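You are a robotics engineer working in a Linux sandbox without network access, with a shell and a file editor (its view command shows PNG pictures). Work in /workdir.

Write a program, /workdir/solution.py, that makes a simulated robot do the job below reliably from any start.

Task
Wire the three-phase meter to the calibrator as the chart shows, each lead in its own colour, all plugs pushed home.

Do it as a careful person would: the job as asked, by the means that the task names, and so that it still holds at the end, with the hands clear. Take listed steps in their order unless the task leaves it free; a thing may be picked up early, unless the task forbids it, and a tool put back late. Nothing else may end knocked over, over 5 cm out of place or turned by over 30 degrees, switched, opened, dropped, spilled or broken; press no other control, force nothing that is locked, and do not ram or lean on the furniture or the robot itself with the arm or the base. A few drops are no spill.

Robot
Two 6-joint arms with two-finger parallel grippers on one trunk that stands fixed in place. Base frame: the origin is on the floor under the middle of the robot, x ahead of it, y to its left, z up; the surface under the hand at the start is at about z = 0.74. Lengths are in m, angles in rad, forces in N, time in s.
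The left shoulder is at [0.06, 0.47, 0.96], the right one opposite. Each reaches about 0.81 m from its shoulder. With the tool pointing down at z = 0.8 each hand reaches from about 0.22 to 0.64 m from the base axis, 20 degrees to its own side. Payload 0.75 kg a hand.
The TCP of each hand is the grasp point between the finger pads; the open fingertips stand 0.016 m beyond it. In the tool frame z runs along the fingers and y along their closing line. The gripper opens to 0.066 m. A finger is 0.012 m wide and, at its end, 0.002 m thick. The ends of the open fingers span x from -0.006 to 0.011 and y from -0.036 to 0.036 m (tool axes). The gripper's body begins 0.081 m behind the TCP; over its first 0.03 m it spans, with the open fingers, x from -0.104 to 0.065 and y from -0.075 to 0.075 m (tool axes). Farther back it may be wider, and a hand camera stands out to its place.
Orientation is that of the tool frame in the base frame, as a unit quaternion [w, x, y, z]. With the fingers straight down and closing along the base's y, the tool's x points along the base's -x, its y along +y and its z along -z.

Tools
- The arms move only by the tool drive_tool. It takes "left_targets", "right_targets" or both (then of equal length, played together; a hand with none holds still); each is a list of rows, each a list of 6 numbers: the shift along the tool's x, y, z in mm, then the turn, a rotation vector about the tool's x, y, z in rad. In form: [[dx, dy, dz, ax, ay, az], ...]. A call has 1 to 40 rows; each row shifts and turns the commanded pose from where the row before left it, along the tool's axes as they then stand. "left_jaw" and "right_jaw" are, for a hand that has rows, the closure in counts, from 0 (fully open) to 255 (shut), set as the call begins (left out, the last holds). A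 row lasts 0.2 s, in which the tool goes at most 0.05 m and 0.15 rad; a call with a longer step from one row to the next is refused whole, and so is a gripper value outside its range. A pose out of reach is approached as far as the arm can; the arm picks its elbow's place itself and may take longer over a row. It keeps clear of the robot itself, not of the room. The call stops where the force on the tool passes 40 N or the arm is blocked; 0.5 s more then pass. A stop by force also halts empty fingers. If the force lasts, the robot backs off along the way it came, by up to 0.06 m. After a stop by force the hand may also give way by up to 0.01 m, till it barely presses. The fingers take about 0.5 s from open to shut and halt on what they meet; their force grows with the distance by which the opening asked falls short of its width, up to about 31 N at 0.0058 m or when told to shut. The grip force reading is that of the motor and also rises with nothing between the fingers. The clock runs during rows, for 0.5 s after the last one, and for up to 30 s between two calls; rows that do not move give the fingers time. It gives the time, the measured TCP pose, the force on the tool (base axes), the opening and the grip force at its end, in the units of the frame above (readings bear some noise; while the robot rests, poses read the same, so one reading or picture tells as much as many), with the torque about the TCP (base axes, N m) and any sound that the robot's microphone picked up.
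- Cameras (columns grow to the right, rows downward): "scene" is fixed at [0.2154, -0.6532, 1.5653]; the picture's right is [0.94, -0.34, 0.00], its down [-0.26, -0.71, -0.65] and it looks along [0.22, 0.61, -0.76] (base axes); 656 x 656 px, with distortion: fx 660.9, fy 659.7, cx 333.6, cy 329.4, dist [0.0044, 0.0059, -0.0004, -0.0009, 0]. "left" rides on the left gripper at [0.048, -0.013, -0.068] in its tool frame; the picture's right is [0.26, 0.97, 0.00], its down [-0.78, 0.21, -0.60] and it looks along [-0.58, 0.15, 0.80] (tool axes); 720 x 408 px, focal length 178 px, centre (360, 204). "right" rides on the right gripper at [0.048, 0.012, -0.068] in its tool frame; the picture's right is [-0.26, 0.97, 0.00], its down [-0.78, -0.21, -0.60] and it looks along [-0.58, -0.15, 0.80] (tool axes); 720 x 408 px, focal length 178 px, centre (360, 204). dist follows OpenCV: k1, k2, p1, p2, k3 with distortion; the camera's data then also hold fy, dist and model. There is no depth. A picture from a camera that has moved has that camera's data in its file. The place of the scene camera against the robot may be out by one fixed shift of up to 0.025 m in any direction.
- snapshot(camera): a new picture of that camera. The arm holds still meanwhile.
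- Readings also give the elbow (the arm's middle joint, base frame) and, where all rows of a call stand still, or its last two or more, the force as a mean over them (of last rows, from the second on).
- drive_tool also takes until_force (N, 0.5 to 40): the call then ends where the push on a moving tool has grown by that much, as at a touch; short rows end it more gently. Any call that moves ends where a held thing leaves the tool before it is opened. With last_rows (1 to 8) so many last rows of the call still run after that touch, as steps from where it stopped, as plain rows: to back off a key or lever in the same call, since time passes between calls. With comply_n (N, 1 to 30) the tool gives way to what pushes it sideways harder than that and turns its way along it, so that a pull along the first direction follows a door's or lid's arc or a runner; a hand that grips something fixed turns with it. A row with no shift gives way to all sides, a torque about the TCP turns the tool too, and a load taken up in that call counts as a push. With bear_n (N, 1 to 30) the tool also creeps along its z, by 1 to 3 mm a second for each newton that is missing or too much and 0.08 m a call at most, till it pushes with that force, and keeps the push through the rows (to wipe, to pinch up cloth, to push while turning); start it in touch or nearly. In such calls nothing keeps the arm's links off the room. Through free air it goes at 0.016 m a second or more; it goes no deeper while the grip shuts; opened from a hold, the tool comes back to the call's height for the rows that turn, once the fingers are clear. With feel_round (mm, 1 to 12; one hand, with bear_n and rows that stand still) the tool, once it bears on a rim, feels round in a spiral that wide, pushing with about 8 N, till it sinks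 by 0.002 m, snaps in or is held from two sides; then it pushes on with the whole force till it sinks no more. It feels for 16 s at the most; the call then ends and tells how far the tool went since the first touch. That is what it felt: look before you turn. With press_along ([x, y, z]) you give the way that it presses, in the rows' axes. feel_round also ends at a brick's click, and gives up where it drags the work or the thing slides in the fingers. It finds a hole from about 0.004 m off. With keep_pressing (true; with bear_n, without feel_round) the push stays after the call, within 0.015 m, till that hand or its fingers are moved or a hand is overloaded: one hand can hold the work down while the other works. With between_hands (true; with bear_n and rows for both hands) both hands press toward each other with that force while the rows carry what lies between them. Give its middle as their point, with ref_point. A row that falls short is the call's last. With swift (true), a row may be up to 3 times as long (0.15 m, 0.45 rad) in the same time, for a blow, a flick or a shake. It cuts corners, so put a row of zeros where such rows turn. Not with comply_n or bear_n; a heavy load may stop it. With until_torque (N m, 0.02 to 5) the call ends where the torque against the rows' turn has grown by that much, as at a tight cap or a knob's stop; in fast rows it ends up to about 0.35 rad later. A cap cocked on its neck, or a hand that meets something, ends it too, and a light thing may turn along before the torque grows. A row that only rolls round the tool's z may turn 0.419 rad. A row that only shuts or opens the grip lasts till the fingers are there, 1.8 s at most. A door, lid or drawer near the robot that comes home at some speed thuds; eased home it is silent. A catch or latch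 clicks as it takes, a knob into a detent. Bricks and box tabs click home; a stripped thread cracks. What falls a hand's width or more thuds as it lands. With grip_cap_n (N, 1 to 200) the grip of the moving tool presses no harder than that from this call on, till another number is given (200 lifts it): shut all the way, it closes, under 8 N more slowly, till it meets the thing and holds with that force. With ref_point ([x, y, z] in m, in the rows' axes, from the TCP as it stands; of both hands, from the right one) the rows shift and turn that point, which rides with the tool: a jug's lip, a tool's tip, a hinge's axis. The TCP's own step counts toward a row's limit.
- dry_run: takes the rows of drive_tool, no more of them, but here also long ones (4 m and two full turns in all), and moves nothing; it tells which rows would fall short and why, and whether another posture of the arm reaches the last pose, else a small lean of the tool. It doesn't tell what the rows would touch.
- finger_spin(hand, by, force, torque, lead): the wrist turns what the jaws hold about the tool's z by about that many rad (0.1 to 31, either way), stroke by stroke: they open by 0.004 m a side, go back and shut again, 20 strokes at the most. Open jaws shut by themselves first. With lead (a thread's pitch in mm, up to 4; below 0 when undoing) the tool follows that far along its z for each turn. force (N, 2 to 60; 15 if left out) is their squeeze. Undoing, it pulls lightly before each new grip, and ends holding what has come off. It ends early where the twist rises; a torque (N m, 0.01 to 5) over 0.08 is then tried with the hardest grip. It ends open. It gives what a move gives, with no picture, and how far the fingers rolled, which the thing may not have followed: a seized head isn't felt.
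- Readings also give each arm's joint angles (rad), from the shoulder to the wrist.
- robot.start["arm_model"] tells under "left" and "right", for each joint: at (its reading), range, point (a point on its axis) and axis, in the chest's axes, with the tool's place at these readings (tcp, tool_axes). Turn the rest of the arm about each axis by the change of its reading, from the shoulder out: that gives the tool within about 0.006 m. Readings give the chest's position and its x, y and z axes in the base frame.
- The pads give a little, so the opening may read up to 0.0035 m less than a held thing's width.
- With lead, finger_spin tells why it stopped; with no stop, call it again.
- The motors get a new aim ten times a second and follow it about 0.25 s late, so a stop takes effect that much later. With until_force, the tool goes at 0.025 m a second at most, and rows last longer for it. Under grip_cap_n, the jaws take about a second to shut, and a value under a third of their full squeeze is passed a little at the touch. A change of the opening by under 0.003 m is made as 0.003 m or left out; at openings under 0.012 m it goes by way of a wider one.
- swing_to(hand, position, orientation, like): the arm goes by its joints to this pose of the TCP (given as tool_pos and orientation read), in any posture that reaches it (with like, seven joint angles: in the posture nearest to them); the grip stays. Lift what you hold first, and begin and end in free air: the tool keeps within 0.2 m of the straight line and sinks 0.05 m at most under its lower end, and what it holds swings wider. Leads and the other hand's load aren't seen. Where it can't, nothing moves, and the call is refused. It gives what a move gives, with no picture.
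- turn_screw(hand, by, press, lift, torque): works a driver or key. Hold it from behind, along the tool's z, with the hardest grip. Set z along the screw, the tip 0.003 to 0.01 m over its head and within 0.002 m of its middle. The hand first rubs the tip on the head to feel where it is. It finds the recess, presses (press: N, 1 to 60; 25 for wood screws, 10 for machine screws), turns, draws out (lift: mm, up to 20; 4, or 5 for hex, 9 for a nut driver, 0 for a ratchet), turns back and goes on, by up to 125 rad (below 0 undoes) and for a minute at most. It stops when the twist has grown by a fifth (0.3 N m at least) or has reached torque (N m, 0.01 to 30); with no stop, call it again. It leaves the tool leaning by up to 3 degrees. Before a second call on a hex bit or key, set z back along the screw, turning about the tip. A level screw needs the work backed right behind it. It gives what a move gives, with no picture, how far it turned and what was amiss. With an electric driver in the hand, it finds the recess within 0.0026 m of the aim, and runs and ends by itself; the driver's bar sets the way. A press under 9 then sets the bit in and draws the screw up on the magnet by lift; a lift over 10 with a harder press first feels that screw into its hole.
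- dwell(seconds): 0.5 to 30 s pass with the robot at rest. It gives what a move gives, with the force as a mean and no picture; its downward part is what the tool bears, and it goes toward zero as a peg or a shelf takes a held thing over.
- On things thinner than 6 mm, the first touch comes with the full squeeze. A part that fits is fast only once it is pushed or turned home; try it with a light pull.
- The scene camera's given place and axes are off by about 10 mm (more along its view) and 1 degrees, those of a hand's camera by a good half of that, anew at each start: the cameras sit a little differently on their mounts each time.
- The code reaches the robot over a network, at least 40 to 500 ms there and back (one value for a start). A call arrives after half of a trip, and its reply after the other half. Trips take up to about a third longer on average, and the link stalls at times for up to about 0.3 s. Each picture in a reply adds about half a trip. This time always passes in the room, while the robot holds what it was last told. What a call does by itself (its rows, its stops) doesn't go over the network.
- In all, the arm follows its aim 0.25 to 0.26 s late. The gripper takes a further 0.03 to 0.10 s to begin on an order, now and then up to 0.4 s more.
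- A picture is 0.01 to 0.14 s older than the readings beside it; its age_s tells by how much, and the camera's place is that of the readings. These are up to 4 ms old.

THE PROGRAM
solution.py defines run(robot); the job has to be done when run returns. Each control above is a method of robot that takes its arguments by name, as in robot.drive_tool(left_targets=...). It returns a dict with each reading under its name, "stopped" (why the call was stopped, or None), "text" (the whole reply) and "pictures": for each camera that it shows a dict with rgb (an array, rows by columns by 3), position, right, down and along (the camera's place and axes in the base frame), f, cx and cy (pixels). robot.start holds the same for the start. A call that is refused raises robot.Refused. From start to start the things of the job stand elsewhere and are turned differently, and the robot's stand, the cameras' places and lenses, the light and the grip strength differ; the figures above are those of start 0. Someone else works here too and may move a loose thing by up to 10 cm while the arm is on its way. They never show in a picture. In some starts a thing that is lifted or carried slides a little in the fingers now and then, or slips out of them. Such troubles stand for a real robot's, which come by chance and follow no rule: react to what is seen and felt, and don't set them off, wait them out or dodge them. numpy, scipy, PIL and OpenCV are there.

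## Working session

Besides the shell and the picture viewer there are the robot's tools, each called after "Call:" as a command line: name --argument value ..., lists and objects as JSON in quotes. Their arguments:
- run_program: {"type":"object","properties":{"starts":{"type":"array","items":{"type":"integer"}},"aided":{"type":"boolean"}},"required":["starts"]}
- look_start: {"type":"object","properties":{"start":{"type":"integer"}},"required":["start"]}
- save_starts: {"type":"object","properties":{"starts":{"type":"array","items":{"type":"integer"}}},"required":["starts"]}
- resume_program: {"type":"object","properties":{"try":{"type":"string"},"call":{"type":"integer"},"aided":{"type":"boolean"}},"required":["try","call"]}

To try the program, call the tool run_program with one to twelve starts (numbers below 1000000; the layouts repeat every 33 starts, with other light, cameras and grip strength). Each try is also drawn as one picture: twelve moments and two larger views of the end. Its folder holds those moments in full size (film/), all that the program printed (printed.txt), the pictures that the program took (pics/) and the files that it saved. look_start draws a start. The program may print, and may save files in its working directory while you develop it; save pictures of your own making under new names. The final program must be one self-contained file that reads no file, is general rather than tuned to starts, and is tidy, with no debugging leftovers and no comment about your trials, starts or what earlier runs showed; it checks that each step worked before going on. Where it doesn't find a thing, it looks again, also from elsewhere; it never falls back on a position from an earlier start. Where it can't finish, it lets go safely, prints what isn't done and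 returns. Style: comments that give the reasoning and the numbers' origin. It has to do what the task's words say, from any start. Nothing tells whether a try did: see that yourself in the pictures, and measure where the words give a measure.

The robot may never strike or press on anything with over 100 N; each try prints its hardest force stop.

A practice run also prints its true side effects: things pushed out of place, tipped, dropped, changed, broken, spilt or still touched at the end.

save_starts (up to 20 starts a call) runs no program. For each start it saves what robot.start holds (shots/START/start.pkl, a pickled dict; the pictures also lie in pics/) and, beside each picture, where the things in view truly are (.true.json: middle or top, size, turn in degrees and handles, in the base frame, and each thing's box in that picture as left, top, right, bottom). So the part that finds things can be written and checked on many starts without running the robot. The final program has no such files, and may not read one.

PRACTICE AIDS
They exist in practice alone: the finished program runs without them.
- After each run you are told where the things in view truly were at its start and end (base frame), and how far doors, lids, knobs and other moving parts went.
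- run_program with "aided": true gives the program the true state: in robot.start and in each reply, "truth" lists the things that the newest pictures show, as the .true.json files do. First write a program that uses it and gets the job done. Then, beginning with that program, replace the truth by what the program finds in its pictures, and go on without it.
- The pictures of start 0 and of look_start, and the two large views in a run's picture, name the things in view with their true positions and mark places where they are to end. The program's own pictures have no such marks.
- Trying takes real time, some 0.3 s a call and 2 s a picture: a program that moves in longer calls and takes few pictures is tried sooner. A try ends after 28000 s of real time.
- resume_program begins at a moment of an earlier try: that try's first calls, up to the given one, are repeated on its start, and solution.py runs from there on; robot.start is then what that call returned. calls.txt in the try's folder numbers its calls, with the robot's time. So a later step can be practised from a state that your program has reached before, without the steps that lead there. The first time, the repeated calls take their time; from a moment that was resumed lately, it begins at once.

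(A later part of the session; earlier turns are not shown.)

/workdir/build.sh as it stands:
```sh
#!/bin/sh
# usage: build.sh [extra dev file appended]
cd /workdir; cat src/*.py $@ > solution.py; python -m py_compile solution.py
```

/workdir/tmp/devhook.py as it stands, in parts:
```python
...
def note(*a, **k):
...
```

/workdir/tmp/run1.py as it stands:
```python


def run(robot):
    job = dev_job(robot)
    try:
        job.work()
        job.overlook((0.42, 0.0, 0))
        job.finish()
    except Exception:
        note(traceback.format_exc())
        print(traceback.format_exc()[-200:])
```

```bash
cd /workdir && sed -n 331,700p src/80_job.py; cat src/90_run.py
```

```text
        for height in (22, 14, 7):
            arm.move(backed(hand, height * MM), gap=GAP, stride=5 * MM)
        arm.move(hand, stride=4 * MM, learn=False)
        miss = apply(inverse(hand), arm.pose()[:3, 3])
        note("down", miss * 1000, arm.force, "tilt/roll", np.degrees(np.arcsin(hand[2, :2])))
        if miss[2] < -4 * MM:
            raise Trouble(f"the fingers met something beside the {colour} plug")
        arm.set_fingers(0)
        note("shut", arm.gap, grip_of(arm.pose(), plug))
        if not THICK - 3.5 * MM < arm.gap < THICK + 1 * MM:
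            raise Trouble(f"the fingers shut to {arm.gap / MM:.1f} mm on the {colour} plug")
        self.held, self.grip = colour, grip_of(arm.pose(), plug)

    def let_go(self, arm, gap=None):
        """Opens the fingers no wider than there is room for, and draws them up, opening on to gap."""
        arm.relax()
        arm.set_fingers(max(GAP - 2 * MM, arm.gap))
        self.held = None
        arm.move(backed(arm.pose(), 35 * MM), gap=gap, stride=6 * MM, learn=False)

    def pick(self, arm, colour, plug, sights, hand, target):
        """Takes a plug up from the mat, after a last look from close by."""
        self.travel(arm, backed(hand, 45 * MM), 30 * MM)
        arm.move(backed(hand, 30 * MM), stride=5 * MM)
        shot = arm.look()
        for other, plugs in self.loose.items():     # its neighbours may have been dragged about
            for k, last in enumerate(plugs):
                if 12 * MM < apart(last, plug) < 70 * MM:
                    seen = [T for clear, T in self.sight(shot, other).lying() if clear > 0.7 and apart(T, plug) > 10 * MM]
                    plugs[k] = min(seen, key=lambda T: apart(T, last), default=last)
        close = self.sight(shot, colour)
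        last, plug = plug, locate([close, *sights], search([close], [plug], box(range(-6, 7), range(-4, 5), [0])))[1]
        agree = fit([close], plug, np.multiply(FLAT, 0.2))[0]
        note("close", colour, plug, inverse(last) @ plug, agree)
        if agree < 0.55:
            self.mistaken.append((colour, last))
            raise Trouble(f"the {colour} plug isn't where it was seen")
        self.loose[colour] = [T for T in self.loose[colour] if T is not last] + [plug]
        cost, closer = best_grasp(arm, plug, target, self.obstacles(but=plug), self.bench.mat)
        if cost == np.inf:
            raise Trouble(f"there is no room to take the {colour} plug")
        if askew(closer, hand) > 0.08 or apart(closer, hand) > 5 * MM:
            arm.move(backed(closer, 30 * MM), stride=8 * MM)
        note("cost", cost)
        self.close_on(arm, colour, plug, closer)
        self.loose[colour].pop()
        arm.move(backed(closer, 35 * MM), stride=8 * MM, learn=False)

    def hold_for(self, arm, target):
        cost, hand = best_hold(arm, self.grip, target, self.obstacles(but=target), spare=False)
        if cost == np.inf:
            raise Trouble(f"the {self.held} plug sits too badly in the fingers")
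        return hand

    def insert(self, arm, colour, unit):
        """Puts the held plug into its socket."""
        home = self.home(colour, unit)
        self.carry(arm, drawn(self.hold_for(arm, home), home, 75 * MM, 25 * MM))
        # The socket takes a pin that is 2 mm off. Its height is what a picture tells least well.
        for height in (0, 0, 3 * MM, -3 * MM):
            shot = arm.look()
            self.check_grip(shot)
            self.bench.track(self.screened(shot), unit)
            home = self.home(colour, unit)
            hand = lifted(self.hold_for(arm, home), height)
            # The pin is 15 mm long: glide up to 5 mm from the panel, then some of it in, gently.
            arm.move(drawn(hand, home, 45 * MM, 5 * MM), stride=8 * MM)
            for distance in (36, 30, 25, 20):
                arm.move(drawn(hand, home, distance * MM), stride=5 * MM)
            note("glide", inverse(home) @ arm.pose() @ self.grip, arm.force, "tilt/roll", np.degrees(np.arcsin(hand[2, :2])))
            self.check_held(arm)
            friction = arm.force
            arm.press(drawn(hand, home, 9 * MM), 4 * home[:3, 0], 5)
            note("enter", inverse(home) @ arm.pose() @ self.grip, arm.force)
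            if self.push(arm, colour, unit, hand, friction):
                return
            arm.relax()
            arm.move(drawn(hand, home, 30 * MM), drawn(hand, home, 55 * MM, 12 * MM), stride=8 * MM, learn=False)
        raise Trouble(f"the {colour} plug's pin doesn't find its socket")

    def push(self, arm, colour, unit, hand, friction):
        """Pushes a plug harder and harder till it snaps home, then lets go of it and looks.
        False, with the plug still held, if its pin stands on the panel or meets nothing.

        Rocking it about its pin lets it in with a few newtons less; from 17 N on it is also
        swayed by 1 degree, in case it is cocked. More than that would walk the unit about."""
        home = self.home(colour, unit)
        aim = drawn(hand, home, 3 * MM)     # where the snap comes
        mouth = home @ frame((FRONT, 0, 0))
        extra, arm.snapped = np.zeros(3), False
        for level in range(8, 30, 3):       # push fits take up to 24 N; the fingers hold about 30
            short = (hand - arm.pose())[:3, 3] @ home[:3, 0]
            if short > (13.5 * MM if level == 8 else 12 * MM) or short < -4 * MM and level < 17:
                return False
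            if short < -4 * MM:             # the plug slides in the fingers, or the unit on the mat
                break
            turns = [np.multiply([0.08, *[0.02 * (level > 16)] * 2], [np.sin(a), np.sin(a), np.cos(a)])
                     for a in np.arange(8) * np.pi / 2]
            force = arm.sparing(level * home[:3, 0])
            sway = [mouth @ frame(axes=turn(t)) @ inverse(mouth) @ aim for t in turns]
            steady = self.attempt(arm.press, aim, force + extra, 2, sway)
            note("push", level, inverse(home) @ arm.pose() @ self.grip, arm.force - friction, arm.snapped)
            if arm.snapped or not steady or arm.gap < 3 * MM:
                break
            extra += 0.3 * (force + arm.force - friction)
        self.fitted[colour, unit] = arm.snapped
        if arm.snapped:
            self.heard.add((colour, unit))
        self.let_go(arm)
        self.judge(colour, unit)
        return True

    def reseat(self, colour, unit):
        """Takes a new grip on a plug that isn't home, as its socket holds it, and pushes again."""
        out = self.examine(colour, unit)
        home = self.home(colour, unit)
        plug = drawn(home, home, 5 * MM if out is None else out)
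        cost, hand, arm = self.who_takes(plug, home)
        if cost == np.inf:
            raise Trouble(f"no hand can push the {colour} plug home")
        self.travel(arm, backed(hand, 30 * MM), 30 * MM)
        self.close_on(arm, colour, plug, hand)
        if not self.push(arm, colour, unit, frame((home - plug)[:3, 3]) @ arm.pose(), np.zeros(3)):
            self.let_go(arm)

    def lay(self, arm, spot):
        """Lays the held plug on the mat."""
        self.carry(arm, lifted(self.hold_for(arm, spot), 40 * MM))
        self.check_grip(arm.look())
        hand = self.hold_for(arm, spot)
        hand = lifted(hand, max(MM - clearance(hand, self.bench.middle, FLOOR), 0))
        arm.move(lifted(hand, 12 * MM), stride=8 * MM)
        arm.move(hand, stride=4 * MM, learn=False)
        note("laid", self.held, arm.pose() @ self.grip, arm.force)
        self.loose[self.held].append(spot)
        self.let_go(arm, OPEN)      # its lead may twist it so that it would jam between the fingers

    # ------------------------------------------------------------------ deciding

    def who_takes(self, plug, target):
        """(awkwardness, hand, arm) of the best way to take a plug to target in one go."""
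        obstacles = self.obstacles(but=plug)
        return min((best_grasp(arm, plug, target, obstacles, self.bench.mat) + (arm,) for arm in self.arms),
                   key=lambda way: way[0] + 5 * (way[2] is not self.working))

    def choose_spot(self, shots, grip, colour, unit, plug, other):
        """Where the arm that took these pictures had best lay a plug for the arm that reaches
        its socket: on bare mat, near enough to the other end of its lead, and not in its way."""
        arm, middle = shots[0].arm, self.bench.middle
        home, other_home = self.home(colour, unit), self.home(colour, 1 - unit)
        onward = np.sign(home[1, 3] - other_home[1, 3])
        # The way that its lead would have it point; taken past its other end, it comes out of a loop.
        natural = onward * (90 if onward * (plug[1, 3] - other[1, 3]) < 0 else 40)
        taker = arm if arm.ease(hand_at(home[:3, 3], 25, 0, 10 * -arm.side)) > 0.04 else self.other(arm)
        clutter = np.nan_to_num(np.fmax.reduce([self.sight(shot, "black").clutter() for shot in shots]), nan=0.3)
        # The plug, the fingers, and 15 mm more ahead: let go, it is pushed on by its lead.
        footprint = box(range(-26, 46, 2), range(-22, 23, 2), [0])
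        weight = np.exp(-0.5 * (((footprint - [6 * MM, 0, 0])[:, :2] / [24 * MM, 15 * MM]) ** 2).sum(1))
        spots = []
        for x, y, yaw in itertools.product(np.arange(-0.18, -0.085, 0.01), np.arange(-0.14, 0.141, 0.01),
                                           natural + np.arange(-60, 31, 15) * onward):
            spot = frame((middle[0, 3] + x, y, self.bench.mat + THICK / 2), turn(np.radians(yaw) * UP))
            cells = (apply(inverse(middle) @ spot, footprint)[:, 1::-1] - [MAT[1][0], MAT[0][0]]) / MM
            covered = sample(clutter, cells) @ weight / weight.sum()
            drag, short = max(apart(spot, other) - SLACK, 0), max(onward * (other_home[1, 3] - y) - 0.02, 0)
            spots.append((250 * covered + 150 * drag + 300 * short + 0.2 * abs(yaw - natural), spot))
        best = (np.inf, None)
        obstacles = self.obstacles()
        for cost, spot in sorted(spots, key=first):
            if cost > best[0] - 8:
                break
            # It also turns by up to 25 degrees: the other hand must still get at it.
            turned = [hand_on(nudge(spot, [0.01, 0, 0, 0, 0, a]), 22, -6 * taker.side, self.bench.mat) for a in (-0.45, 0.45)]
            ease = min(taker.ease(hand) for hand in turned)
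            if ease > 0.04:
                cost += 600 * max(0.065 - ease, 0) + best_hold(arm, grip, spot, obstacles)[0]
                if cost < best[0]:
                    best = (cost, spot)
        if best[1] is None:
            raise Trouble("there is no place to lay the plug")
        note("spot", best[1], best[0])
        return best[1]

    def drawback(self, colour, plug, unit, other, direct):
        """What speaks against moving this plug toward that unit before the lead's other plug."""
        home = self.home(colour, unit)
        leftward = np.sign(home[1, 3] - self.home(colour, 1 - unit)[1, 3])
        # Taken past the other plug, it would bury that one under its lead.
        passes = (plug[1, 3] - other[1, 3]) * np.sign(other[1, 3] - home[1, 3]) > 0 and abs(home[1, 3] - other[1, 3]) > 0.06
        # The left plug in the right unit makes a loop, which takes about 0.2 m of spare lead.
        looped = (plug[1, 3] - other[1, 3]) * leftward < 0
        # The other plug, dragged along, mustn't get under those that are already in their sockets.
        dragged = home + (other - home) * SLACK / apart(home, other)
        snagged = apart(home, other) > SLACK and any(apart(dragged, self.home(*end)) < 0.075 for end in self.fitted)
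        return (6 * passes + looped * (1 if self.span(colour) < 0.16 else 8) + (4 * snagged if direct else 2)
                + apart(home, other))

    def step(self, colour):
        """Moves one plug of a lead: into its socket if it can, else within reach of the other arm."""
        units = [unit for unit in UNITS if (colour, unit) not in self.fitted]
        for unit in set(units) - {unit for _, unit in self.fitted}:
            self.refind(unit)
        found = self.find(colour, len(units))
        options = []
        for (k, (plug, sights)), unit in itertools.product(enumerate(found), units):
            home = self.home(colour, unit)
            cost, hand, arm = self.who_takes(plug, home)
            other = found[1 - k][0] if len(found) == 2 else self.home(colour, 1 - unit)
            drawback = self.drawback(colour, plug, unit, other, cost < np.inf)
            options.append((drawback, plug, sights, unit, other, hand, arm))
        _, plug, sights, unit, other, hand, arm = min(options, key=first)
        home = self.home(colour, unit)
        note("step", colour, unit, plug, [round(float(o[0]), 2) for o in options], arm.name, hand is not None)
        self.errand = colour, unit, plug, other
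        if hand is not None:
            self.use(arm)
            if not any(free for _, free in self.views(colour, unit)):
                print(f"the {colour} socket of the {UNITS[unit]} isn't clearly seen; feeling for it")
            self.pick(arm, colour, plug, sights, hand, self.home(colour, unit))
            self.insert(arm, colour, unit)
            return
        _, hand, arm = self.who_takes(plug, None)
        if hand is None:
            raise Trouble(f"no hand can take the {colour} plug where it lies")
        shots = [self.overlook((self.bench.middle[0, 3] - back, arm.side * y, 0), arm) for back, y in ((0.15, 0), (0.07, 0.02))]
        spot = self.choose_spot(shots, grip_of(hand, plug), *self.errand)
        hand = best_grasp(arm, plug, spot, self.obstacles(but=plug), self.bench.mat)[1]
        self.pick(arm, colour, plug, sights, hand, spot)
        self.lay(arm, spot)

    # ---------------------------------------------------------- seeing it through

    def free_hand(self):
        """After a trouble: a plug that is still held is laid down, and the fingers are drawn up."""
        arm = self.working
        if self.held and arm.gap > 3 * MM:
            try:
                arm.relax()
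                self.carry(arm, hand_at((self.bench.middle[0, 3] - 0.12, 0.04 * arm.side, self.bench.mat + 0.11), 10))
                return self.lay(arm, self.choose_spot([arm.look()], self.grip, *self.errand))
            except Trouble as trouble:
                print(trouble)
                note("TROUBLE 2", trouble)
        if self.held:       # as low as the fingers go, so that it doesn't fall
            self.loose[self.held].append(arm.pose())
            drop = clearance(arm.pose(), self.bench.middle, FLOOR) - 4 * MM
            self.attempt(arm.move, lifted(arm.pose(), -drop), stride=8 * MM, learn=False)
        if arm.gap < 45 * MM:
            self.attempt(self.let_go, arm)

    @staticmethod
    def attempt(action, *args, **named):
        """Tells whether an action went through; if not, says why."""
        try:
            action(*args, **named)
            return True
        except Trouble as trouble:
            print(trouble)
            note("TROUBLE", trouble)
            return False

    def wire(self, colour):
        """Works on a lead till both its plugs are home: three steps, if nothing goes wrong."""
        ends, pushed, troubles = [(colour, unit) for unit in UNITS], [], 0
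        for _ in range(12):
            checkpoint(self)
            proud = [end for end in ends if self.fitted.get(end) is False and pushed.count(end) < 2]
            if troubles == 4 or not proud and all(end in self.fitted for end in ends):
                return
            pushed += proud[:1]
            if not (self.attempt(self.reseat, *proud[0]) if proud else self.attempt(self.step, colour)):
                troubles += 1
                self.free_hand()

    def prepare(self):
        self.bench = Bench()
        for arm in self.arms[::-1]:
            self.calibrate(arm)
        self.learn_wiring()
        self.order = self.list_leads()
        note("order", self.order, [len(v) for v in self.loose.values()])

    def undone(self):
        return [end for end in itertools.product(COLOURS, UNITS) if not self.fitted.get(end)]

    def work(self):
        if not any(self.attempt(self.prepare) for _ in range(3)):
            return
        for _ in range(3):
            for colour in self.order:
                self.wire(colour)
            # Later leads may have tugged at earlier ones: every plug is looked at once more.
            for end in sorted(self.fitted, key=lambda end: -self.working.side * self.home(*end)[1, 3]):
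                self.attempt(self.judge, *end)
            if not self.undone():
                return

    def finish(self):
        if self.held:
            self.free_hand()
        for _ in range(2):
            if self.attempt(self.park, self.working):
                break
        for colour, unit in self.undone():
            print(f"not done: the {colour} lead's plug isn't home in the {UNITS[unit]}")
        if not self.undone():
            print("all twelve plugs are home")


def run(robot):
    job = Job(robot)
    try:
        job.work()
    except robot.Refused as refusal:
        print(refusal)
    finally:
        job.finish()
```

```bash
cd /workdir && ./build.sh tmp/devhook.py tmp/run1.py && rm -rf tmp/src_033 && cp -r src tmp/src_033 && python -m pyflakes solution.py 2>/dev/null | head; cat summ.py
```

```text
import sys,re,glob
for d in sorted(glob.glob(f'/workdir/runs/{sys.argv[1]}*')):
    L=open(d+'/note.txt').read().split('\n'); out=[]; lev=e=None; fin=[]; ex=[]; last=False; nck=sum('checkpoint' in l for l in L); ck=0
    for l in L:
        w=l.split()
        if len(w)<3: continue
        k=w[2]
        if k=='checkpoint': ck+=1
        if k=='close': close=w[-1]; z=w[6]
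        if k=='enter': e='(%s,%s)'%(w[4],w[5]); out.append('e'+e)
        if k=='push': lev=w[3]+('' if w[-1]=='True' else '!')
        if k=='examine': ex.append(w[-3][:4])
        if k=='laid': out.append('LAY')
        if k=='in' and w[4]=='2': out.append('slid?')
        if k=='judged':
            o='%s%s %s'%(w[3][:3],w[4],'?' if w[6]=='None' else '%.1f'%(float(w[6])*1000))+('' if w[5]=='True' else ' NOT')+('' if len(ex)==1 else 'x%d'%len(ex))
            fin.append(o) if ck==nck else out.append('%sN %s;'%(lev,o)); ex=[]
        if k.startswith('TROUBLE') or 'pop' in l or 'thud' in l: out.append('**'+w[0]+' '+' '.join(w[2:])[:90]+'**')
    print(d[14:],' '.join(out)); print('    final:',', '.join(fin))
```

Call:
run_program --starts '[15,34,108,10]' --aided true

```text
start 15: the program ran to its end; ended at 1037 s after 571 calls; force stops 0; side effects: none; picture: runs/033_start15/film.png
truly, at the start (base frame, m): red lead middle [0.434, 0.191, 0.751]; red plug middle [0.559, 0.205, 0.754], turned -90.0 degrees; red plug middle [0.559, 0.177, 0.754], turned -90.0 degrees; yellow lead middle [0.434, -0.375, 0.751]; yellow plug middle [0.559, -0.361, 0.754], turned -90.0 degrees; yellow plug middle [0.559, -0.389, 0.754], turned -90.0 degrees; blue lead middle [0.434, 0.247, 0.751]; blue plug middle [0.559, 0.261, 0.754], turned -90.0 degrees; blue plug middle [0.559, 0.233, 0.754], turned -90.0 degrees; black lead middle [0.434, -0.487, 0.751]; black plug middle [0.559, -0.473, 0.754], turned -90.0 degrees; black plug middle [0.559, -0.501, 0.754], turned -90.0 degrees; green lead middle [0.434, 0.135, 0.751]; green plug middle [0.559, 0.149, 0.754], turned -90.0 degrees; green plug middle [0.559, 0.121, 0.754], turned -90.0 degrees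; white lead middle [0.434, -0.431, 0.751]
truly, at the end (base frame, m): red lead middle [0.409, -0.059, 0.767]; red plug middle [0.515, 0.065, 0.784], turned -90.0 degrees; red plug middle [0.515, -0.175, 0.784], turned -90.0 degrees; yellow lead middle [0.417, -0.101, 0.766]; yellow plug middle [0.515, 0.033, 0.784], turned -89.0 degrees; yellow plug middle [0.515, -0.239, 0.784], turned -91.0 degrees; blue lead middle [0.415, -0.137, 0.77]; blue plug middle [0.515, 0.001, 0.784], turned -90.0 degrees; blue plug middle [0.515, -0.271, 0.784], turned -91.0 degrees; black lead middle [0.401, -0.086, 0.772]; black plug middle [0.515, -0.144, 0.784], turned -90.0 degrees; black plug middle [0.516, -0.031, 0.784], turned -90.0 degrees; green lead middle [0.409, -0.187, 0.767]; green plug middle [0.516, -0.063, 0.784], turned -90.0 degrees; green plug middle [0.515, -0.303, 0.784], turned -91.0 degrees; white lead middle [0.394, -0.145, 0.767]
all twelve plugs are home

start 34: the program ran to its end; ended at 1070 s after 584 calls; force stops 0; side effects: none; picture: runs/033_start34/film.png
truly, at the start (base frame, m): red lead middle [0.434, 0.291, 0.751]; red plug middle [0.559, 0.305, 0.754], turned -90.0 degrees; red plug middle [0.559, 0.277, 0.754], turned -90.0 degrees; yellow lead middle [0.434, -0.275, 0.751]; yellow plug middle [0.559, -0.261, 0.754], turned -90.0 degrees; yellow plug middle [0.559, -0.289, 0.754], turned -90.0 degrees; blue lead middle [0.434, 0.347, 0.751]; blue plug middle [0.559, 0.361, 0.754], turned -90.0 degrees; blue plug middle [0.559, 0.333, 0.754], turned -90.0 degrees; black lead middle [0.434, -0.387, 0.751]; black plug middle [0.559, -0.373, 0.754], turned -90.0 degrees; black plug middle [0.559, -0.401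, 0.754], turned -90.0 degrees; green lead middle [0.434, 0.235, 0.751]; green plug middle [0.559, 0.249, 0.754], turned -90.0 degrees; green plug middle [0.559, 0.221, 0.754], turned -90.0 degrees; white lead middle [0.434, -0.331, 0.751]
truly, at the end (base frame, m): red lead middle [0.408, 0.041, 0.767]; red plug middle [0.514, 0.164, 0.784], turned -90.0 degrees; red plug middle [0.514, -0.076, 0.784], turned -91.0 degrees; yellow lead middle [0.415, -0.003, 0.766]; yellow plug middle [0.514, 0.132, 0.784], turned -89.0 degrees; yellow plug middle [0.514, -0.14, 0.784], turned -91.0 degrees; blue lead middle [0.413, -0.033, 0.771]; blue plug middle [0.514, 0.1, 0.784], turned -90.0 degrees; blue plug middle [0.514, -0.172, 0.784], turned -76.0 degrees; black lead middle [0.399, 0.004, 0.771]; black plug middle [0.514, -0.044, 0.784], turned -90.0 degrees; black plug middle [0.513, 0.068, 0.784], turned -89.0 degrees; green lead middle [0.407, -0.087, 0.767]; green plug middle [0.514, 0.036, 0.784], turned -90.0 degrees; green plug middle [0.514, -0.204, 0.784], turned -91.0 degrees; white lead middle [0.392, -0.042, 0.769]
all twelve plugs are home

start 108: the program ran to its end; ended at 1228 s after 603 calls; force stops 0; side effects: none; picture: runs/033_start108/film.png
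truly, at the start (base frame, m): red lead middle [0.433, 0.341, 0.751]; red plug middle [0.559, 0.355, 0.754], turned -90.0 degrees; red plug middle [0.559, 0.327, 0.754], turned -90.0 degrees; yellow lead middle [0.434, -0.225, 0.751]; yellow plug middle [0.56, -0.211, 0.754], turned -90.0 degrees; yellow plug middle [0.56, -0.239, 0.754], turned -90.0 degrees; blue lead middle [0.433, 0.397, 0.751]; blue plug middle [0.559, 0.411, 0.754], turned -90.0 degrees; blue plug middle [0.559, 0.383, 0.754], turned -90.0 degrees; black lead middle [0.434, -0.337, 0.751]; black plug middle [0.56, -0.323, 0.754], turned -90.0 degrees; black plug middle [0.56, -0.351, 0.754], turned -90.0 degrees; green lead middle [0.433, 0.285, 0.751]; green plug middle [0.559, 0.299, 0.754], turned -90.0 degrees; green plug middle [0.559, 0.271, 0.754], turned -90.0 degrees; white lead middle [0.434, -0.281, 0.751]
truly, at the end (base frame, m): red lead middle [0.409, 0.09, 0.767]; red plug middle [0.515, 0.215, 0.784], turned -90.0 degrees; red plug middle [0.515, -0.024, 0.784], turned -91.0 degrees; yellow lead middle [0.416, 0.048, 0.767]; yellow plug middle [0.516, 0.183, 0.784], turned -89.0 degrees; yellow plug middle [0.515, -0.088, 0.784], turned -91.0 degrees; blue lead middle [0.414, 0.014, 0.77]; blue plug middle [0.515, 0.151, 0.784], turned -89.0 degrees; blue plug middle [0.515, -0.12, 0.784], turned -91.0 degrees; black lead middle [0.404, 0.052, 0.77]; black plug middle [0.516, 0.007, 0.784], turned -90.0 degrees; black plug middle [0.516, 0.119, 0.784], turned -90.0 degrees; green lead middle [0.408, -0.036, 0.767]; green plug middle [0.516, 0.087, 0.784], turned -90.0 degrees; green plug middle [0.515, -0.152, 0.784], turned -91.0 degrees; white lead middle [0.394, 0.01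, 0.767]
all twelve plugs are home

start 10: the program ran to its end; ended at 1234 s after 567 calls; force stops 0; side effects: none; picture: runs/033_start10/film.png
truly, at the start (base frame, m): red lead middle [0.434, 0.191, 0.751]; red plug middle [0.559, 0.205, 0.754], turned -90.0 degrees; red plug middle [0.559, 0.177, 0.754], turned -90.0 degrees; yellow lead middle [0.434, -0.375, 0.751]; yellow plug middle [0.559, -0.361, 0.754], turned -90.0 degrees; yellow plug middle [0.559, -0.389, 0.754], turned -90.0 degrees; blue lead middle [0.434, 0.247, 0.751]; blue plug middle [0.559, 0.261, 0.754], turned -90.0 degrees; blue plug middle [0.559, 0.233, 0.754], turned -90.0 degrees; black lead middle [0.434, -0.487, 0.751]; black plug middle [0.559, -0.473, 0.754], turned -90.0 degrees; black plug middle [0.559, -0.501, 0.754], turned -90.0 degrees; green lead middle [0.434, 0.135, 0.751]; green plug middle [0.559, 0.149, 0.754], turned -90.0 degrees; green plug middle [0.559, 0.121, 0.754], turned -90.0 degrees; white lead middle [0.434, -0.431, 0.751]
truly, at the end (base frame, m): red lead middle [0.408, -0.058, 0.767]; red plug middle [0.515, 0.065, 0.784], turned -90.0 degrees; red plug middle [0.514, -0.176, 0.784], turned -91.0 degrees; yellow lead middle [0.416, -0.1, 0.766]; yellow plug middle [0.515, 0.033, 0.784], turned -89.0 degrees; yellow plug middle [0.515, -0.24, 0.784], turned -91.0 degrees; blue lead middle [0.415, -0.138, 0.77]; blue plug middle [0.515, 0.001, 0.784], turned -90.0 degrees; blue plug middle [0.515, -0.272, 0.784], turned -90.0 degrees; black lead middle [0.4, -0.086, 0.771]; black plug middle [0.515, -0.144, 0.784], turned -90.0 degrees; black plug middle [0.515, -0.031, 0.784], turned -90.0 degrees; green lead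 middle [0.408, -0.187, 0.767]; green plug middle [0.515, -0.063, 0.784], turned -90.0 degrees; green plug middle [0.515, -0.304, 0.784], turned -90.0 degrees; white lead middle [0.393, -0.145, 0.766]
all twelve plugs are home
```

```bash
cd /workdir && python summ.py 033
```

```text
033_start10 e(0.6,-0.4) 14N yel0 -1.4; e(0.1,1.0) 14N yel1 0.1; LAY e(-1.0,-0.2) 14N gre0 -1.3; e(-0.6,-0.1) 8N gre1 0.7; LAY e(-1.3,-0.5) 14N red0 -0.4; e(0.4,1.3) 11N red1 1.6; LAY e(-0.6,-0.7) 20N blu0 -0.9; e(-0.4,0.1) 14N blu1 0.5; e(0.2,-0.7) 11N whi0 0.6; e(0.1,-0.8) 11N whi1 1.2; e(0.1,-0.4) 11N bla1 0.3; e(0.2,-0.3) 14N bla0 -1.4;
    final: gre1 0.9, blu1 0.2, yel1 0.7, whi1 0.1, red1 1.4, bla1 0.1, whi0 -0.3, gre0 -0.4, bla0 -1.5, blu0 -0.3, yel0 1.2, red0 -1.8
033_start108 LAY e(0.1,0.1) 14N yel1 0.7; e(-0.2,-0.3) 14N yel0 -1.0; LAY e(-0.8,-0.6) 17N gre0 -0.6; e(0.1,-0.7) 14N gre1 0.6; e(0.5,1.1) 8N red1 1.3; e(0.6,-0.2) 17N red0 -0.8; LAY e(-0.2,-0.3) 17N blu0 0.0; e(-0.5,-0.9) 17N blu1 0.4; e(1.1,-0.7) 17N whi0 -0.5; e(0.3,0.1) 14N whi1 -0.5; e(0.5,-0.2) e(0.5,-0.2) 14N bla1 -0.0; LAY e(0.1,-0.7) 14N bla0 -1.1;
    final: red0 -1.5, yel0 -0.5, blu0 -0.3, bla0 3.4x3, gre0 -0.2, whi0 -0.0, bla1 -0.3, red1 1.1, whi1 -0.7, yel1 1.6, blu1 1.2, gre1 0.8
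033_start15 e(1.5,-0.4) 14N yel0 -1.9; e(0.3,-0.4) 14N yel1 -0.1; LAY e(-1.0,-0.9) 23N gre0 -1.1; e(-0.1,-0.6) 11N gre1 0.8; LAY e(0.2,-0.5) 14N red0 -1.1; e(-0.1,-0.8) 11N red1 0.9; LAY e(0.2,1.3) 17N blu0 -0.5; e(-0.3,-0.7) 11N blu1 1.4; e(0.6,-0.4) 17N whi0 -0.7; e(0.5,-0.1) 14N whi1 0.4; e(0.8,0.3) 14N bla1 0.2; e(0.8,-0.3) 14N bla0 -1.9;
    final: gre1 0.4, blu1 1.2, yel1 1.6x3, whi1 -0.5, red1 1.8, bla1 -0.2, whi0 -0.4, gre0 -0.6, bla0 -1.4, blu0 -0.7, yel0 1.1, red0 -0.6
033_start34 LAY e(0.3,0.5) 11N yel1 1.3; e(-0.6,-0.5) 11N yel0 -0.9; LAY e(-0.8,1.8) 11N gre0 -1.0; e(0.5,0.2) 8N gre1 0.2; e(-0.6,0.9) 14N red1 1.4; e(-0.5,0.1) 11N red0 -1.0; LAY e(-0.7,1.9) 8N blu0 -0.2; e(0.5,0.9) 11N blu1 1.4; e(0.4,-0.6) 11N whi0 0.2; e(-0.3,-0.3) 11N whi1 0.4; e(0.0,-1.1) 11N bla1 0.9; LAY e(-0.3,-0.5) 11N bla0 2.0;
    final: red0 -0.5, yel0 -0.1, blu0 0.3, bla0 0.4, gre0 -0.1, whi0 0.5, bla1 1.1, red1 2.8x3, whi1 0.1, yel1 1.7, blu1 1.1, gre1 0.8
```

View /workdir/runs/033_start34/film.png

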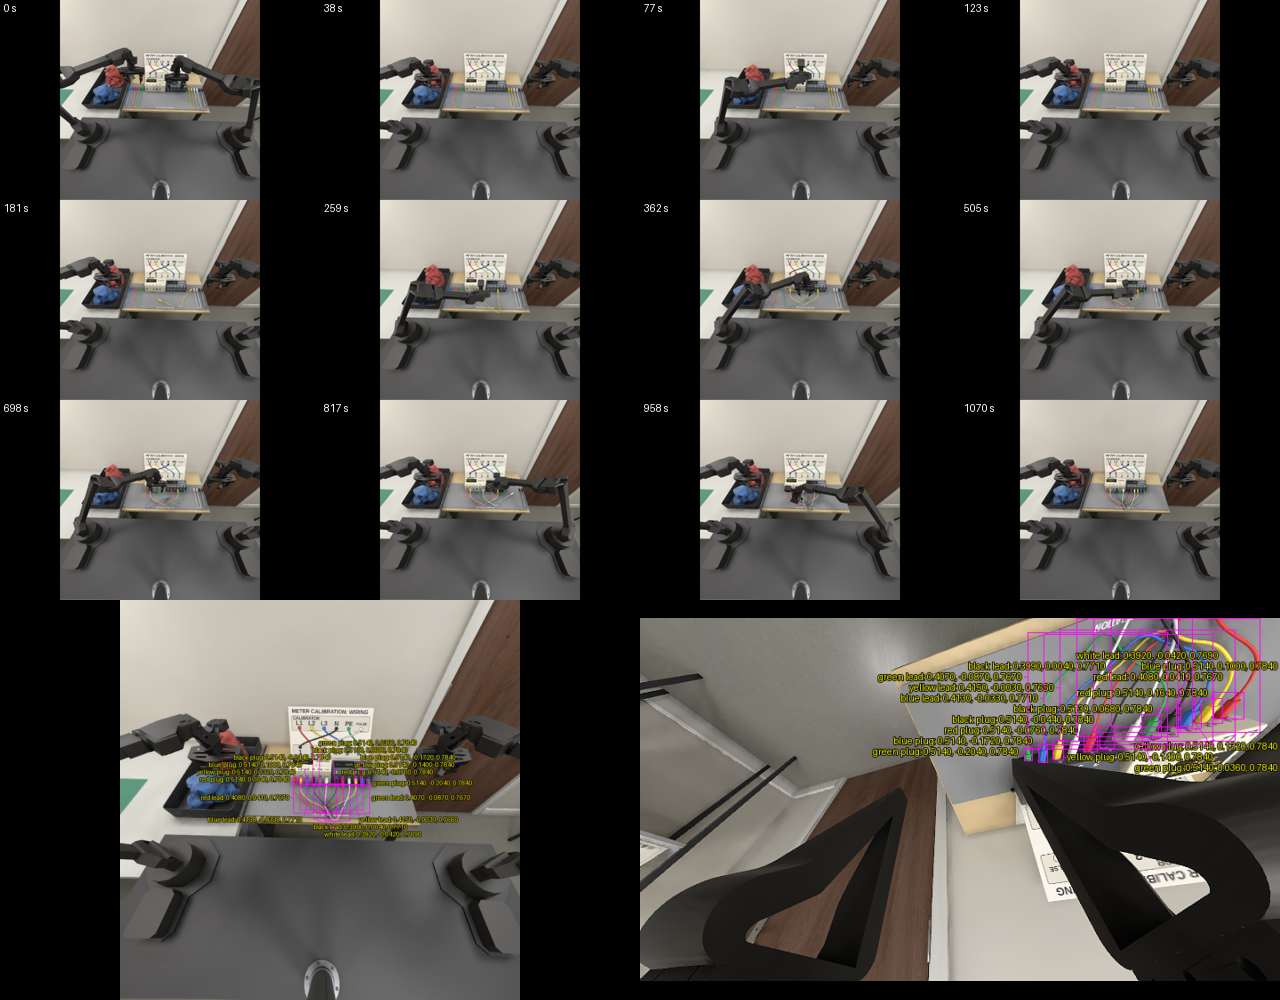

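```bash
cd /workdir && ls runs/033_start34 | grep -v shot_ | head -50; grep -n "examine blue 1\|judged blue 1" runs/033_start34/note.txt; grep -n "bla.* 0 " runs/033_start108/note.txt | tail -12; cat v.py
```

```text
calls.txt
film
film.png
note.txt
pics
printed.txt
solution.py
start.pkl
state_0061.pkl
state_0091.pkl
state_0131.pkl
state_0164.pkl
state_0188.pkl
state_0222.pkl
state_0252.pkl
state_0287.pkl
state_0318.pkl
state_0342.pkl
state_0375.pkl
state_0406.pkl
state_0436.pkl
state_0466.pkl
state_0496.pkl
state_0521.pkl
state_0552.pkl
253:406 747s examine blue 1 <-1.4 0.4 0.2 | 27.6 -2.7 -0.0> 0.9351 empty False
254:406 747s judged blue 1 True 0.001361
398:579 1061s examine blue 1 <-1.1 0.0 0.3 | 27.9 -1.5 -0.2> 0.9189 empty False
399:579 1061s judged blue 1 True 0.001133
361:544 1124s step black 0 <352.4 141.7 755.8 | -4.7 2.5 94.6> [0.11] left True
363:546 1129s ring black 0 0.9213
377:571 1181s ring black 0 0.5733
378:571 1181s examine black 0 <1.1 0.3 0.2 | 10.7 -3.5 0.1> 0.6622 empty False
379:571 1181s judged black 0 True -0.001097
390:579 1191s ring black 0 0.5607
391:579 1191s examine black 0 <-7.3 0.0 -0.0 | 8.8 0.6 0.4> 0.5714 empty False
392:581 1193s ring black 0 0.5492
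393:581 1193s examine black 0 <-13.7 0.2 -0.0 | 7.3 1.4 1.3> 0.52 empty False
394:583 1195s ring black 0 0.6236
395:583 1195s examine black 0 <0.5 0.6 0.2 | 9.7 -2.2 0.2> 0.75 empty False
396:583 1195s judged black 0 True 0.0034
import sys
from dev import *
# usage: v.py run:n run:n ...   -> upright pictures
ims=[]
for a in sys.argv[1:]:
    run,n=a.split(':'); ns=shots_of(run); n=min(ns,key=lambda k:abs(k-int(n)))
    s,B,d=reload_shot(run,n); im=s.rgb[::-1,::-1].astype(np.uint8).copy()
    cv2.putText(im,f"{run[-7:]}:{n}",(5,15),0,0.5,(255,0,255),1); ims.append(im)
save(ims,2)
```

```bash
cd /workdir && python - <<'E'
import glob,re
for d in sorted(glob.glob('runs/02[789]*')+glob.glob('runs/03[03]*')):
    ex=[]
    for l in open(d+'/note.txt'):
        w=l.split()
        if len(w)>2 and w[2]=='examine': ex.append((float(w[5][1:]),float(w[-3]),w[-1][0]))
        if len(w)>2 and w[2]=='judged':
            if len(ex)>1: print(d[5:],w[3],w[4],w[5],ex)
            ex=[]
E
```

```text
027_start2 black 0 True [(-3.3, 0.6364, '0'), (-16.5, 0.4848, '0'), (0.6, 0.7857, '0')]
027_start2 green 0 True [(1.4, 0.5075, '0'), (1.4, 0.5902, '0')]
027_start2 black 0 True [(-3.7, 0.7344, '0'), (-14.0, 0.4219, '0'), (0.9, 0.7971, '0')]
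027_start7 black 1 True [(-11.8, 0.2588, '0'), (-11.9, 0.25, '0'), (0.3, 0.7901, '0')]
027_start7 black 1 True [(-0.8, 0.5325, '0'), (-12.4, 0.2192, '0'), (0.5, 0.7439, '0')]
027_start9 black 1 True [(-2.7, 0.493, '0'), (-14.4, 0.3188, '0'), (0.6, 0.8493, '0')]
028_start11 yellow 1 True [(-2.3, 0.8514, 'F'), (-3.7, 0.8209, 'F'), (-1.1, 0.961, 'F')]
028_start11 red 1 True [(-2.1, 0.7361, 'F'), (-3.3, 0.6061, 'F'), (-1.1, 0.8442, 'F')]
028_start11 black 0 True [(0.8, 0.7465, 'T'), (-12.7, 0.5538, 'T'), (0.8, 0.7568, 'T')]
028_start6 black 0 True [(1.5, 0.6143, 'T'), (-12.1, 0.5588, 'F'), (0.5, 0.7143, 'T')]
029_start1005 red 1 True [(-1.1, 0.5342, 'F'), (-2.7, 0.5147, 'F'), (-0.4, 0.7105, 'F')]
029_start108 black 0 False [(-7.6, 0.5676, 'F'), (-13.2, 0.493, 'F'), (0.3, 0.8026, 'F')]
029_start108 black 0 True [(-11.8, 0.4605, 'F'), (-14.1, 0.5, 'F'), (0.6, 0.7821, 'F'), (2.5, 0.6849, 'F')]
029_start108 black 0 True [(-7.0, 0.4545, 'F'), (-13.3, 0.4714, 'F'), (2.0, 0.8333, 'F')]
029_start14 black 0 True [(2.3, 0.5152, 'F'), (1.3, 0.5593, 'F')]
029_start2022 black 0 True [(2.1, 0.5417, 'F'), (2.7, 0.6066, 'F')]
029_start2022 yellow 1 True [(-2.5, 0.8919, 'F'), (-2.8, 0.7971, 'F'), (-0.9, 0.9639, 'F')]
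029_start215 black 0 True [(-6.8, 0.6143, 'F'), (-12.5, 0.5156, 'F'), (0.0, 0.8169, 'F')]
029_start34 red 1 True [(-2.1, 0.6, 'F'), (-3.3, 0.5362, 'F'), (-1.1, 0.7013, 'F')]
029_start34 yellow 1 True [(-2.5, 0.9474, 'F'), (-4.2, 0.8429, 'F'), (-1.9, 0.9494, 'F')]
029_start34 blue 1 True [(-2.0, 0.9481, 'F'), (-2.9, 0.9286, 'F'), (-1.3, 0.8987, 'F')]
029_start467 red 1 True [(-2.1, 0.8101, 'F'), (-2.2, 0.6818, 'F'), (-1.1, 0.9176, 'F')]
029_start467 yellow 1 True [(-3.1, 0.8857, 'F'), (-3.3, 0.9048, 'F'), (-1.5, 0.9, 'F')]
029_start467 green 1 True [(-2.0, 0.9, 'F'), (-2.1, 0.6667, 'F'), (-0.8, 0.8919, 'F')]
030_start15 green 1 True [(5.7, 0.1746, 'F'), (6.0, 0.2105, 'F'), (5.4, 0.1408, 'F')]
030_start15 blue 1 True [(5.7, 0.1406, 'F'), (5.4, 0.2456, 'F'), (4.9, 0.1429, 'F')]
030_start15 yellow 1 True [(2.0, 0.1406, 'F'), (1.9, 0.2931, 'F'), (0.8, 0.1644, 'F')]
030_start15 white 1 True [(-2.1, 0.1538, 'F'), (-3.0, 0.06667, 'F'), (-13.9, 0.08434, 'F')]
030_start15 red 1 True [(2.6, 0.1406, 'F'), (2.8, 0.1754, 'F'), (1.7, 0.09722, 'F')]
030_start15 black 1 True [(-2.2, 0.1818, 'F'), (-1.5, 0.3871, 'F'), (-12.3, 0.1585, 'F')]
030_start15 yellow 0 True [(-4.4, 0.6769, 'F'), (-1.4, 0.7288, 'F'), (-1.2, 0.6957, 'F')]
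030_start467 yellow 1 True [(-2.4, 0.8857, 'F'), (-2.8, 0.9048, 'F'), (-1.5, 0.8919, 'F')]
033_start108 black 0 True [(-7.3, 0.5714, 'F'), (-13.7, 0.52, 'F'), (0.5, 0.75, 'F')]
033_start15 yellow 1 True [(-2.1, 0.8857, 'F'), (-1.6, 0.8906, 'F'), (0.2, 0.8493, 'F')]
033_start34 red 1 True [(-2.1, 0.6486, 'F'), (-3.5, 0.6714, 'F'), (-0.9, 0.5185, 'F')]
```

```bash
cd /workdir && python summ.py 030 | head -2; grep -n "track 1\|TROUBLE" runs/030_start15/note.txt | tail -30 | cut -c1-200
```

```text
030_start10 e(0.4,0.1) 11N yel0 -0.3; e(0.2,-0.0) 11N yel1 0.1; LAY e(-0.6,1.4) 14N gre0 -0.9; e(-0.5,-0.6) 14N gre1 0.5; LAY e(-0.8,0.9) 14N red0 0.1; e(-0.1,-0.2) 11N red1 0.7; LAY e(-1.0,1.1) 17N blu0 -0.6; e(0.5,-1.4) 14N blu1 0.1; e(0.1,-1.9) 14N whi0 0.0; e(-0.3,-1.2) 14N whi1 -0.1; e(0.2,0.1) 11N bla1 0.6; e(0.2,-0.4) 14N bla0 -2.0;
    final: gre1 0.1, blu1 0.7, yel1 0.9, whi1 -0.5, red1 0.9, bla1 0.2, whi0 -0.7, gre0 -0.9, bla0 -1.6, blu0 -0.8, yel0 -0.1, red0 -1.5
52:118 223s track 1 [2 3 4] [ 0.17  0.41  0.   -2.27] [0.08 0.03 0.03]
69:140 254s track 1 [0] [ 0.66  0.27  0.   -2.97] [0.06]
78:155 279s track 1 [0 2 4] [-0.76  0.18  0.    3.17] [0.22 0.15 0.14]
136:228 416s track 1 [0 1 4 5] [1.2  0.45 0.03 4.35] [0.95 0.63 0.58 0.73]
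147:240 434s track 1 [0 1] [2.18 1.51 0.01 0.85] [0.35 0.27]
157:256 462s track 1 [0 1 2 4] [-2.06 -1.48  0.01  0.41] [0.54 0.22 0.21 0.66]
214:326 584s track 1 [0 1 2] [ 0.35 -0.79  0.   -4.02] [0.13 0.09 0.11]
238:362 637s track 1 [0 2] [-0.29  0.33  0.   -1.69] [0.06 0.05]
297:433 766s track 1 [0 4] [0.58 0.7  0.01 1.85] [0.52 0.47]
308:446 786s track 1 [0] [ 0.75 -0.01  0.   -3.38] [0.07]
317:461 812s track 1 [0] [-0.51  0.25 -0.    2.29] [0.02]
353:500 886s track 1 [2] [-0.47 -0.95 -0.    0.43] [0.04]
380:533 945s track 1 [0] [ 0.76  0.29  0.   -3.43] [0.04]
413:584 1018s TROUBLE the black plug's pin doesn't find its socket
434:608 1071s track 1 [0] [ 0.45  0.48  0.   -2.06] [0.02]
494:692 1193s TROUBLE the black plug's pin doesn't find its socket
```

```bash
cd /workdir && sed -n '376,540p' runs/030_start15/note.txt | cut -c1-170 | grep -v "truth held\|locate\|see "
```

```text
531 937s found black <562.0 -465.9 753.7 | -0.9 -0.4 0.5> <562.3 -494.0 753.8 | 2.4 -1.3 1.1>
531 937s step black 1 <562.0 -465.9 753.7 | -0.9 -0.4 0.5> [4.47, 1.36, 11.44, 6.33] right True
533 945s track 1 [0] [ 0.76  0.29  0.   -3.43] [0.04]
533 945s ring black 1 0.8756
536 951s close black <560.8 -466.4 755.6 | -1.3 3.6 0.4> <-1.2 -0.5 1.9 | -0.4 4.0 -0.0> 0.8256
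536 951s cost 5
540 960s down [0.09 1.38 1.22] [-2.2  0.5  1.2] tilt/roll [-13.92  -6.  ]
541 961s shut 0.0122 <1.3 0.0 12.0 | -0.0 -162.4 -0.0>
541 961s ref
545 970s in hand black <-0.5 0.3 -0.0 | -0.2 -0.0 -0.1> 0.8116 0.0122
550 976s glide <-19.8 0.3 -0.0 | 0.1 0.0 -0.2> [-3.  -1.5  0.2] tilt/roll [-17.63   0.22]
550 976s near
552 978s enter <-17.8 2.0 -1.0 | -0.5 1.1 0.1> [-17.92  -8.15   6.38]
555 982s in hand black <-0.2 0.3 -0.0 | -0.2 -0.0 -0.3> 0.8406 0.0118
560 988s glide <-19.8 -0.8 -0.0 | -0.0 0.2 -0.1> [-2.6 -2.1  0.5] tilt/roll [-17.61   0.39]
560 988s near
562 990s enter <-14.9 1.8 -0.8 | -0.5 0.6 0.2> [-16.05  -7.11   5.81]
565 994s in hand black <-0.1 -0.0 -0.0 | -0.2 -0.0 0.1> 0.8841 0.0118
570 999s glide <-20.0 0.1 3.1 | 0.0 -0.0 -0.1> [-3.  -3.2  1. ] tilt/roll [-17.6   0.6]
570 999s near
572 1002s enter <-14.8 1.4 -0.5 | -0.6 1.0 0.3> [-12.43  -4.31   1.78]
575 1006s in hand black <-0.0 -0.0 -0.0 | -0.2 -0.0 0.1> 0.8841 0.0118
580 1011s glide <-20.1 -0.4 -2.6 | -0.3 0.1 0.1> [-3.1 -2.7  0.8] tilt/roll [-17.59   0.79]
580 1011s near
582 1014s enter <-17.8 2.9 -4.2 | -0.4 1.0 -0.1> [-17.18  -7.44   5.73]
584 1018s TROUBLE the black plug's pin doesn't find its socket
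587 1022s spot <437.9 -140.0 753.9 | 0.0 0.0 -45.0> 19.54 0.002121
589 1027s in hand black <0.0 -0.1 0.0 | -0.1 -0.0 -0.5> 0.6812 0.0118
591 1030s laid black <440.3 -138.0 759.7 | 0.5 -0.4 -44.9> [-1.2  0.9  6.5]
594 1036s checkpoint
606 1065s found black <446.3 -136.6 755.2 | 2.9 4.4 -28.4> <453.7 -341.1 754.6 | -1.2 -0.9 -59.3>
606 1065s step black 1 <453.7 -341.1 754.6 | -1.2 -0.9 -59.3> [4.32, 1.21, 7.13, 0.07] right True
608 1071s track 1 [0] [ 0.45  0.48  0.   -2.06] [0.02]
608 1071s ring black 1 0.8702
611 1077s close black <454.9 -343.4 754.9 | -3.3 2.1 -58.5> <2.6 -0.1 0.3 | -3.2 1.6 0.8> 1
611 1077s cost 4.771e-16
615 1084s down [ 0.52  0.81 -1.02] [-0.3  1.8  1.1] tilt/roll [-22.  -0.]
616 1085s shut 0.0122 <0.5 0.0 14.3 | -0.0 -157.6 -0.0>
616 1085s ref
620 1092s in hand black <1.1 0.2 -0.0 | -0.1 0.0 -0.0> 0.8136 0.0122
625 1098s glide <-19.4 -1.2 -0.1 | -0.2 -0.1 0.0> [-3.2 -2.   1. ] tilt/roll [-22.41   0.06]
625 1098s near
627 1100s enter <-9.3 0.4 -0.2 | 0.1 0.1 0.0> [-5.99 -2.02  0.53]
628 1103s push 8 <-5.7 1.4 -1.2 | -0.5 0.8 -0.0> [-13.11  -2.98   9.58] False
629 1106s push 11 <-5.2 1.6 -1.2 | -0.5 0.6 -0.0> [-14.82  -2.15   7.33] False
630 1110s TEXT ['heard: snap']
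630 1110s push 14 <0.1 1.5 0.3 | -0.2 -0.3 0.0> [-9.9   2.38  1.39] True
635 1116s ring black 1 0.3291
635 1116s examine black 1 <-0.9 0.2 -0.0 | -6.3 -0.0 -0.1> 0.7714 empty False
635 1116s judged black 1 True 0.0008695
635 1116s checkpoint
639 1124s found black <450.4 -137.3 755.9 | 0.1 3.8 -15.6>
639 1124s step black 0 <450.4 -137.3 755.9 | 0.1 3.8 -15.6> [0.11] right True
641 1128s track 0 [3] [0.38 0.25 0.   0.34] [0.02]
641 1128s ring black 0 0.923
644 1133s close black <449.5 -137.8 757.5 | -2.3 6.9 -15.3> <-0.8 -0.7 1.5 | -2.7 2.7 0.2> 0.9867
644 1133s cost 1.8
648 1140s down [-2.11  0.88 -1.86] [-1.6 -1.8  3.7] tilt/roll [-22.   0.]
649 1141s shut 0.0122 <2.9 0.0 14.8 | -0.0 -151.3 -0.0>
649 1141s ref
653 1145s in hand black <1.3 0.4 0.0 | -0.2 -0.0 -0.6> 0.6491 0.0118
658 1151s glide <-19.8 0.0 -0.8 | 0.4 0.1 -0.3> [-4.2 -3.3  0.6] tilt/roll [-28.71   0.17]
658 1151s near
660 1154s enter <-19.3 4.0 -3.0 | -0.4 1.0 0.4> [-15.84  -8.27   3.21]
663 1157s in hand black <-0.5 0.0 0.0 | -0.1 -0.0 -0.4> 0.6429 0.0118
668 1163s glide <-20.1 0.9 -0.2 | -0.0 -0.0 -0.1> [-3.6 -4.2  0.4] tilt/roll [-28.68   0.26]
668 1163s near
670 1165s enter <-19.5 5.6 -3.0 | -0.2 0.8 0.7> [-14.4   -8.16   3.77]
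673 1169s in hand black <-0.1 -0.0 0.0 | -0.1 -0.0 -0.3> 0.6545 0.0118
678 1174s glide <-19.7 0.4 2.9 | -0.2 0.1 -0.2> [-4.2 -4.   0.9] tilt/roll [-28.67   0.35]
678 1174s near
680 1177s enter <-18.4 2.6 -1.4 | -0.7 0.8 0.3> [-16.02 -10.07   2.65]
683 1181s in hand black <-0.1 0.1 -0.0 | -0.0 -0.0 -0.4> 0.5789 0.0122
688 1186s glide <-20.2 2.4 -3.3 | 0.4 -0.2 0.2> [ 0.  -0.4  0.4] tilt/roll [-28.65   0.39]
688 1186s near
690 1189s enter <-17.5 1.5 -5.8 | -0.5 0.8 0.1> [-14.38  -8.4    2.77]
692 1193s TROUBLE the black plug's pin doesn't find its socket
695 1197s spot <398.4 70.0 753.9 | 0.0 0.0 40.0> 7.266 0.002686
697 1202s in hand black <-0.4 -0.3 0.0 | -0.1 -0.0 0.0> 0.5614 0.0122
699 1207s laid black <427.1 55.7 761.8 | -0.3 -1.2 37.9> [  5.5 -11.6   9.9]
702 1212s checkpoint
707 1227s found black <364.4 -25.9 756.4 | -11.8 14.9 123.6>
707 1227s step black 0 <364.4 -25.9 756.4 | -11.8 14.9 123.6> [0.11] right True
710 1235s track 0 [3] [0.5  0.07 0.   0.45] [0.03]
710 1235s ring black 0 0.927
713 1243s close black <363.9 -24.6 758.9 | -10.0 15.3 123.3> <0.7 -0.1 2.8 | 1.0 -1.2 -0.2> 0.9231
713 1243s cost 0
717 1249s down [ 1.78 -1.67 -1.15] [ 0.3 -2.8  2.8] tilt/roll [-22.   0.]
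718 1250s shut 0.0118 <-0.8 0.0 14.5 | -0.0 -145.0 -0.0>
718 1250s ref
722 1260s in hand black <2.8 -0.3 0.0 | 0.1 0.0 0.3> 0.75 0.0122
727 1266s glide <-19.4 -0.4 -1.5 | 0.1 0.1 -0.1> [-3.3 -4.6  0.7] tilt/roll [-35.05  -0.11]
727 1266s near
729 1268s enter <-11.6 -0.4 -3.1 | -0.3 0.3 0.1> [-7.85 -4.64 -0.36]
730 1272s push 8 <-6.1 0.9 -3.2 | -1.0 0.4 -0.3> [-9.89  1.31  6.66] False
731 1275s push 11 <-5.4 1.0 -3.2 | -0.8 0.3 -0.3> [-11.67   2.24   4.52] False
732 1278s TEXT ['heard: snap']
732 1278s push 14 <1.4 0.6 -1.3 | -0.4 -0.4 0.0> [-8.04  5.69  0.74] True
737 1285s ring black 0 0.1918
737 1285s examine black 0 <2.4 -0.0 0.1 | 19.1 -2.5 -0.9> 0.5652 empty False
737 1285s judged black 0 True -0.002362
737 1285s checkpoint
739 1289s ring green 1 0
739 1289s examine green 1 <5.7 0.1 0.0 | 22.4 0.8 -2.3> 0.1746 empty False
741 1290s ring green 1 0
741 1290s examine green 1 <6.0 0.2 0.1 | 28.0 -0.3 -0.7> 0.2105 empty False
743 1292s ring green 1 0
743 1292s examine green 1 <5.4 0.3 0.0 | 25.0 -0.6 -4.6> 0.1408 empty False
743 1292s judged green 1 True None
745 1294s ring blue 1 0
745 1294s examine blue 1 <5.7 0.2 0.0 | 32.3 0.1 -3.2> 0.1406 empty False
747 1295s ring blue 1 0
747 1295s examine blue 1 <5.4 0.2 0.0 | 32.9 -0.1 -1.9> 0.2456 empty False
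749 1297s ring blue 1 0
749 1297s examine blue 1 <4.9 0.2 0.0 | 22.3 -0.1 -4.5> 0.1429 empty False
```

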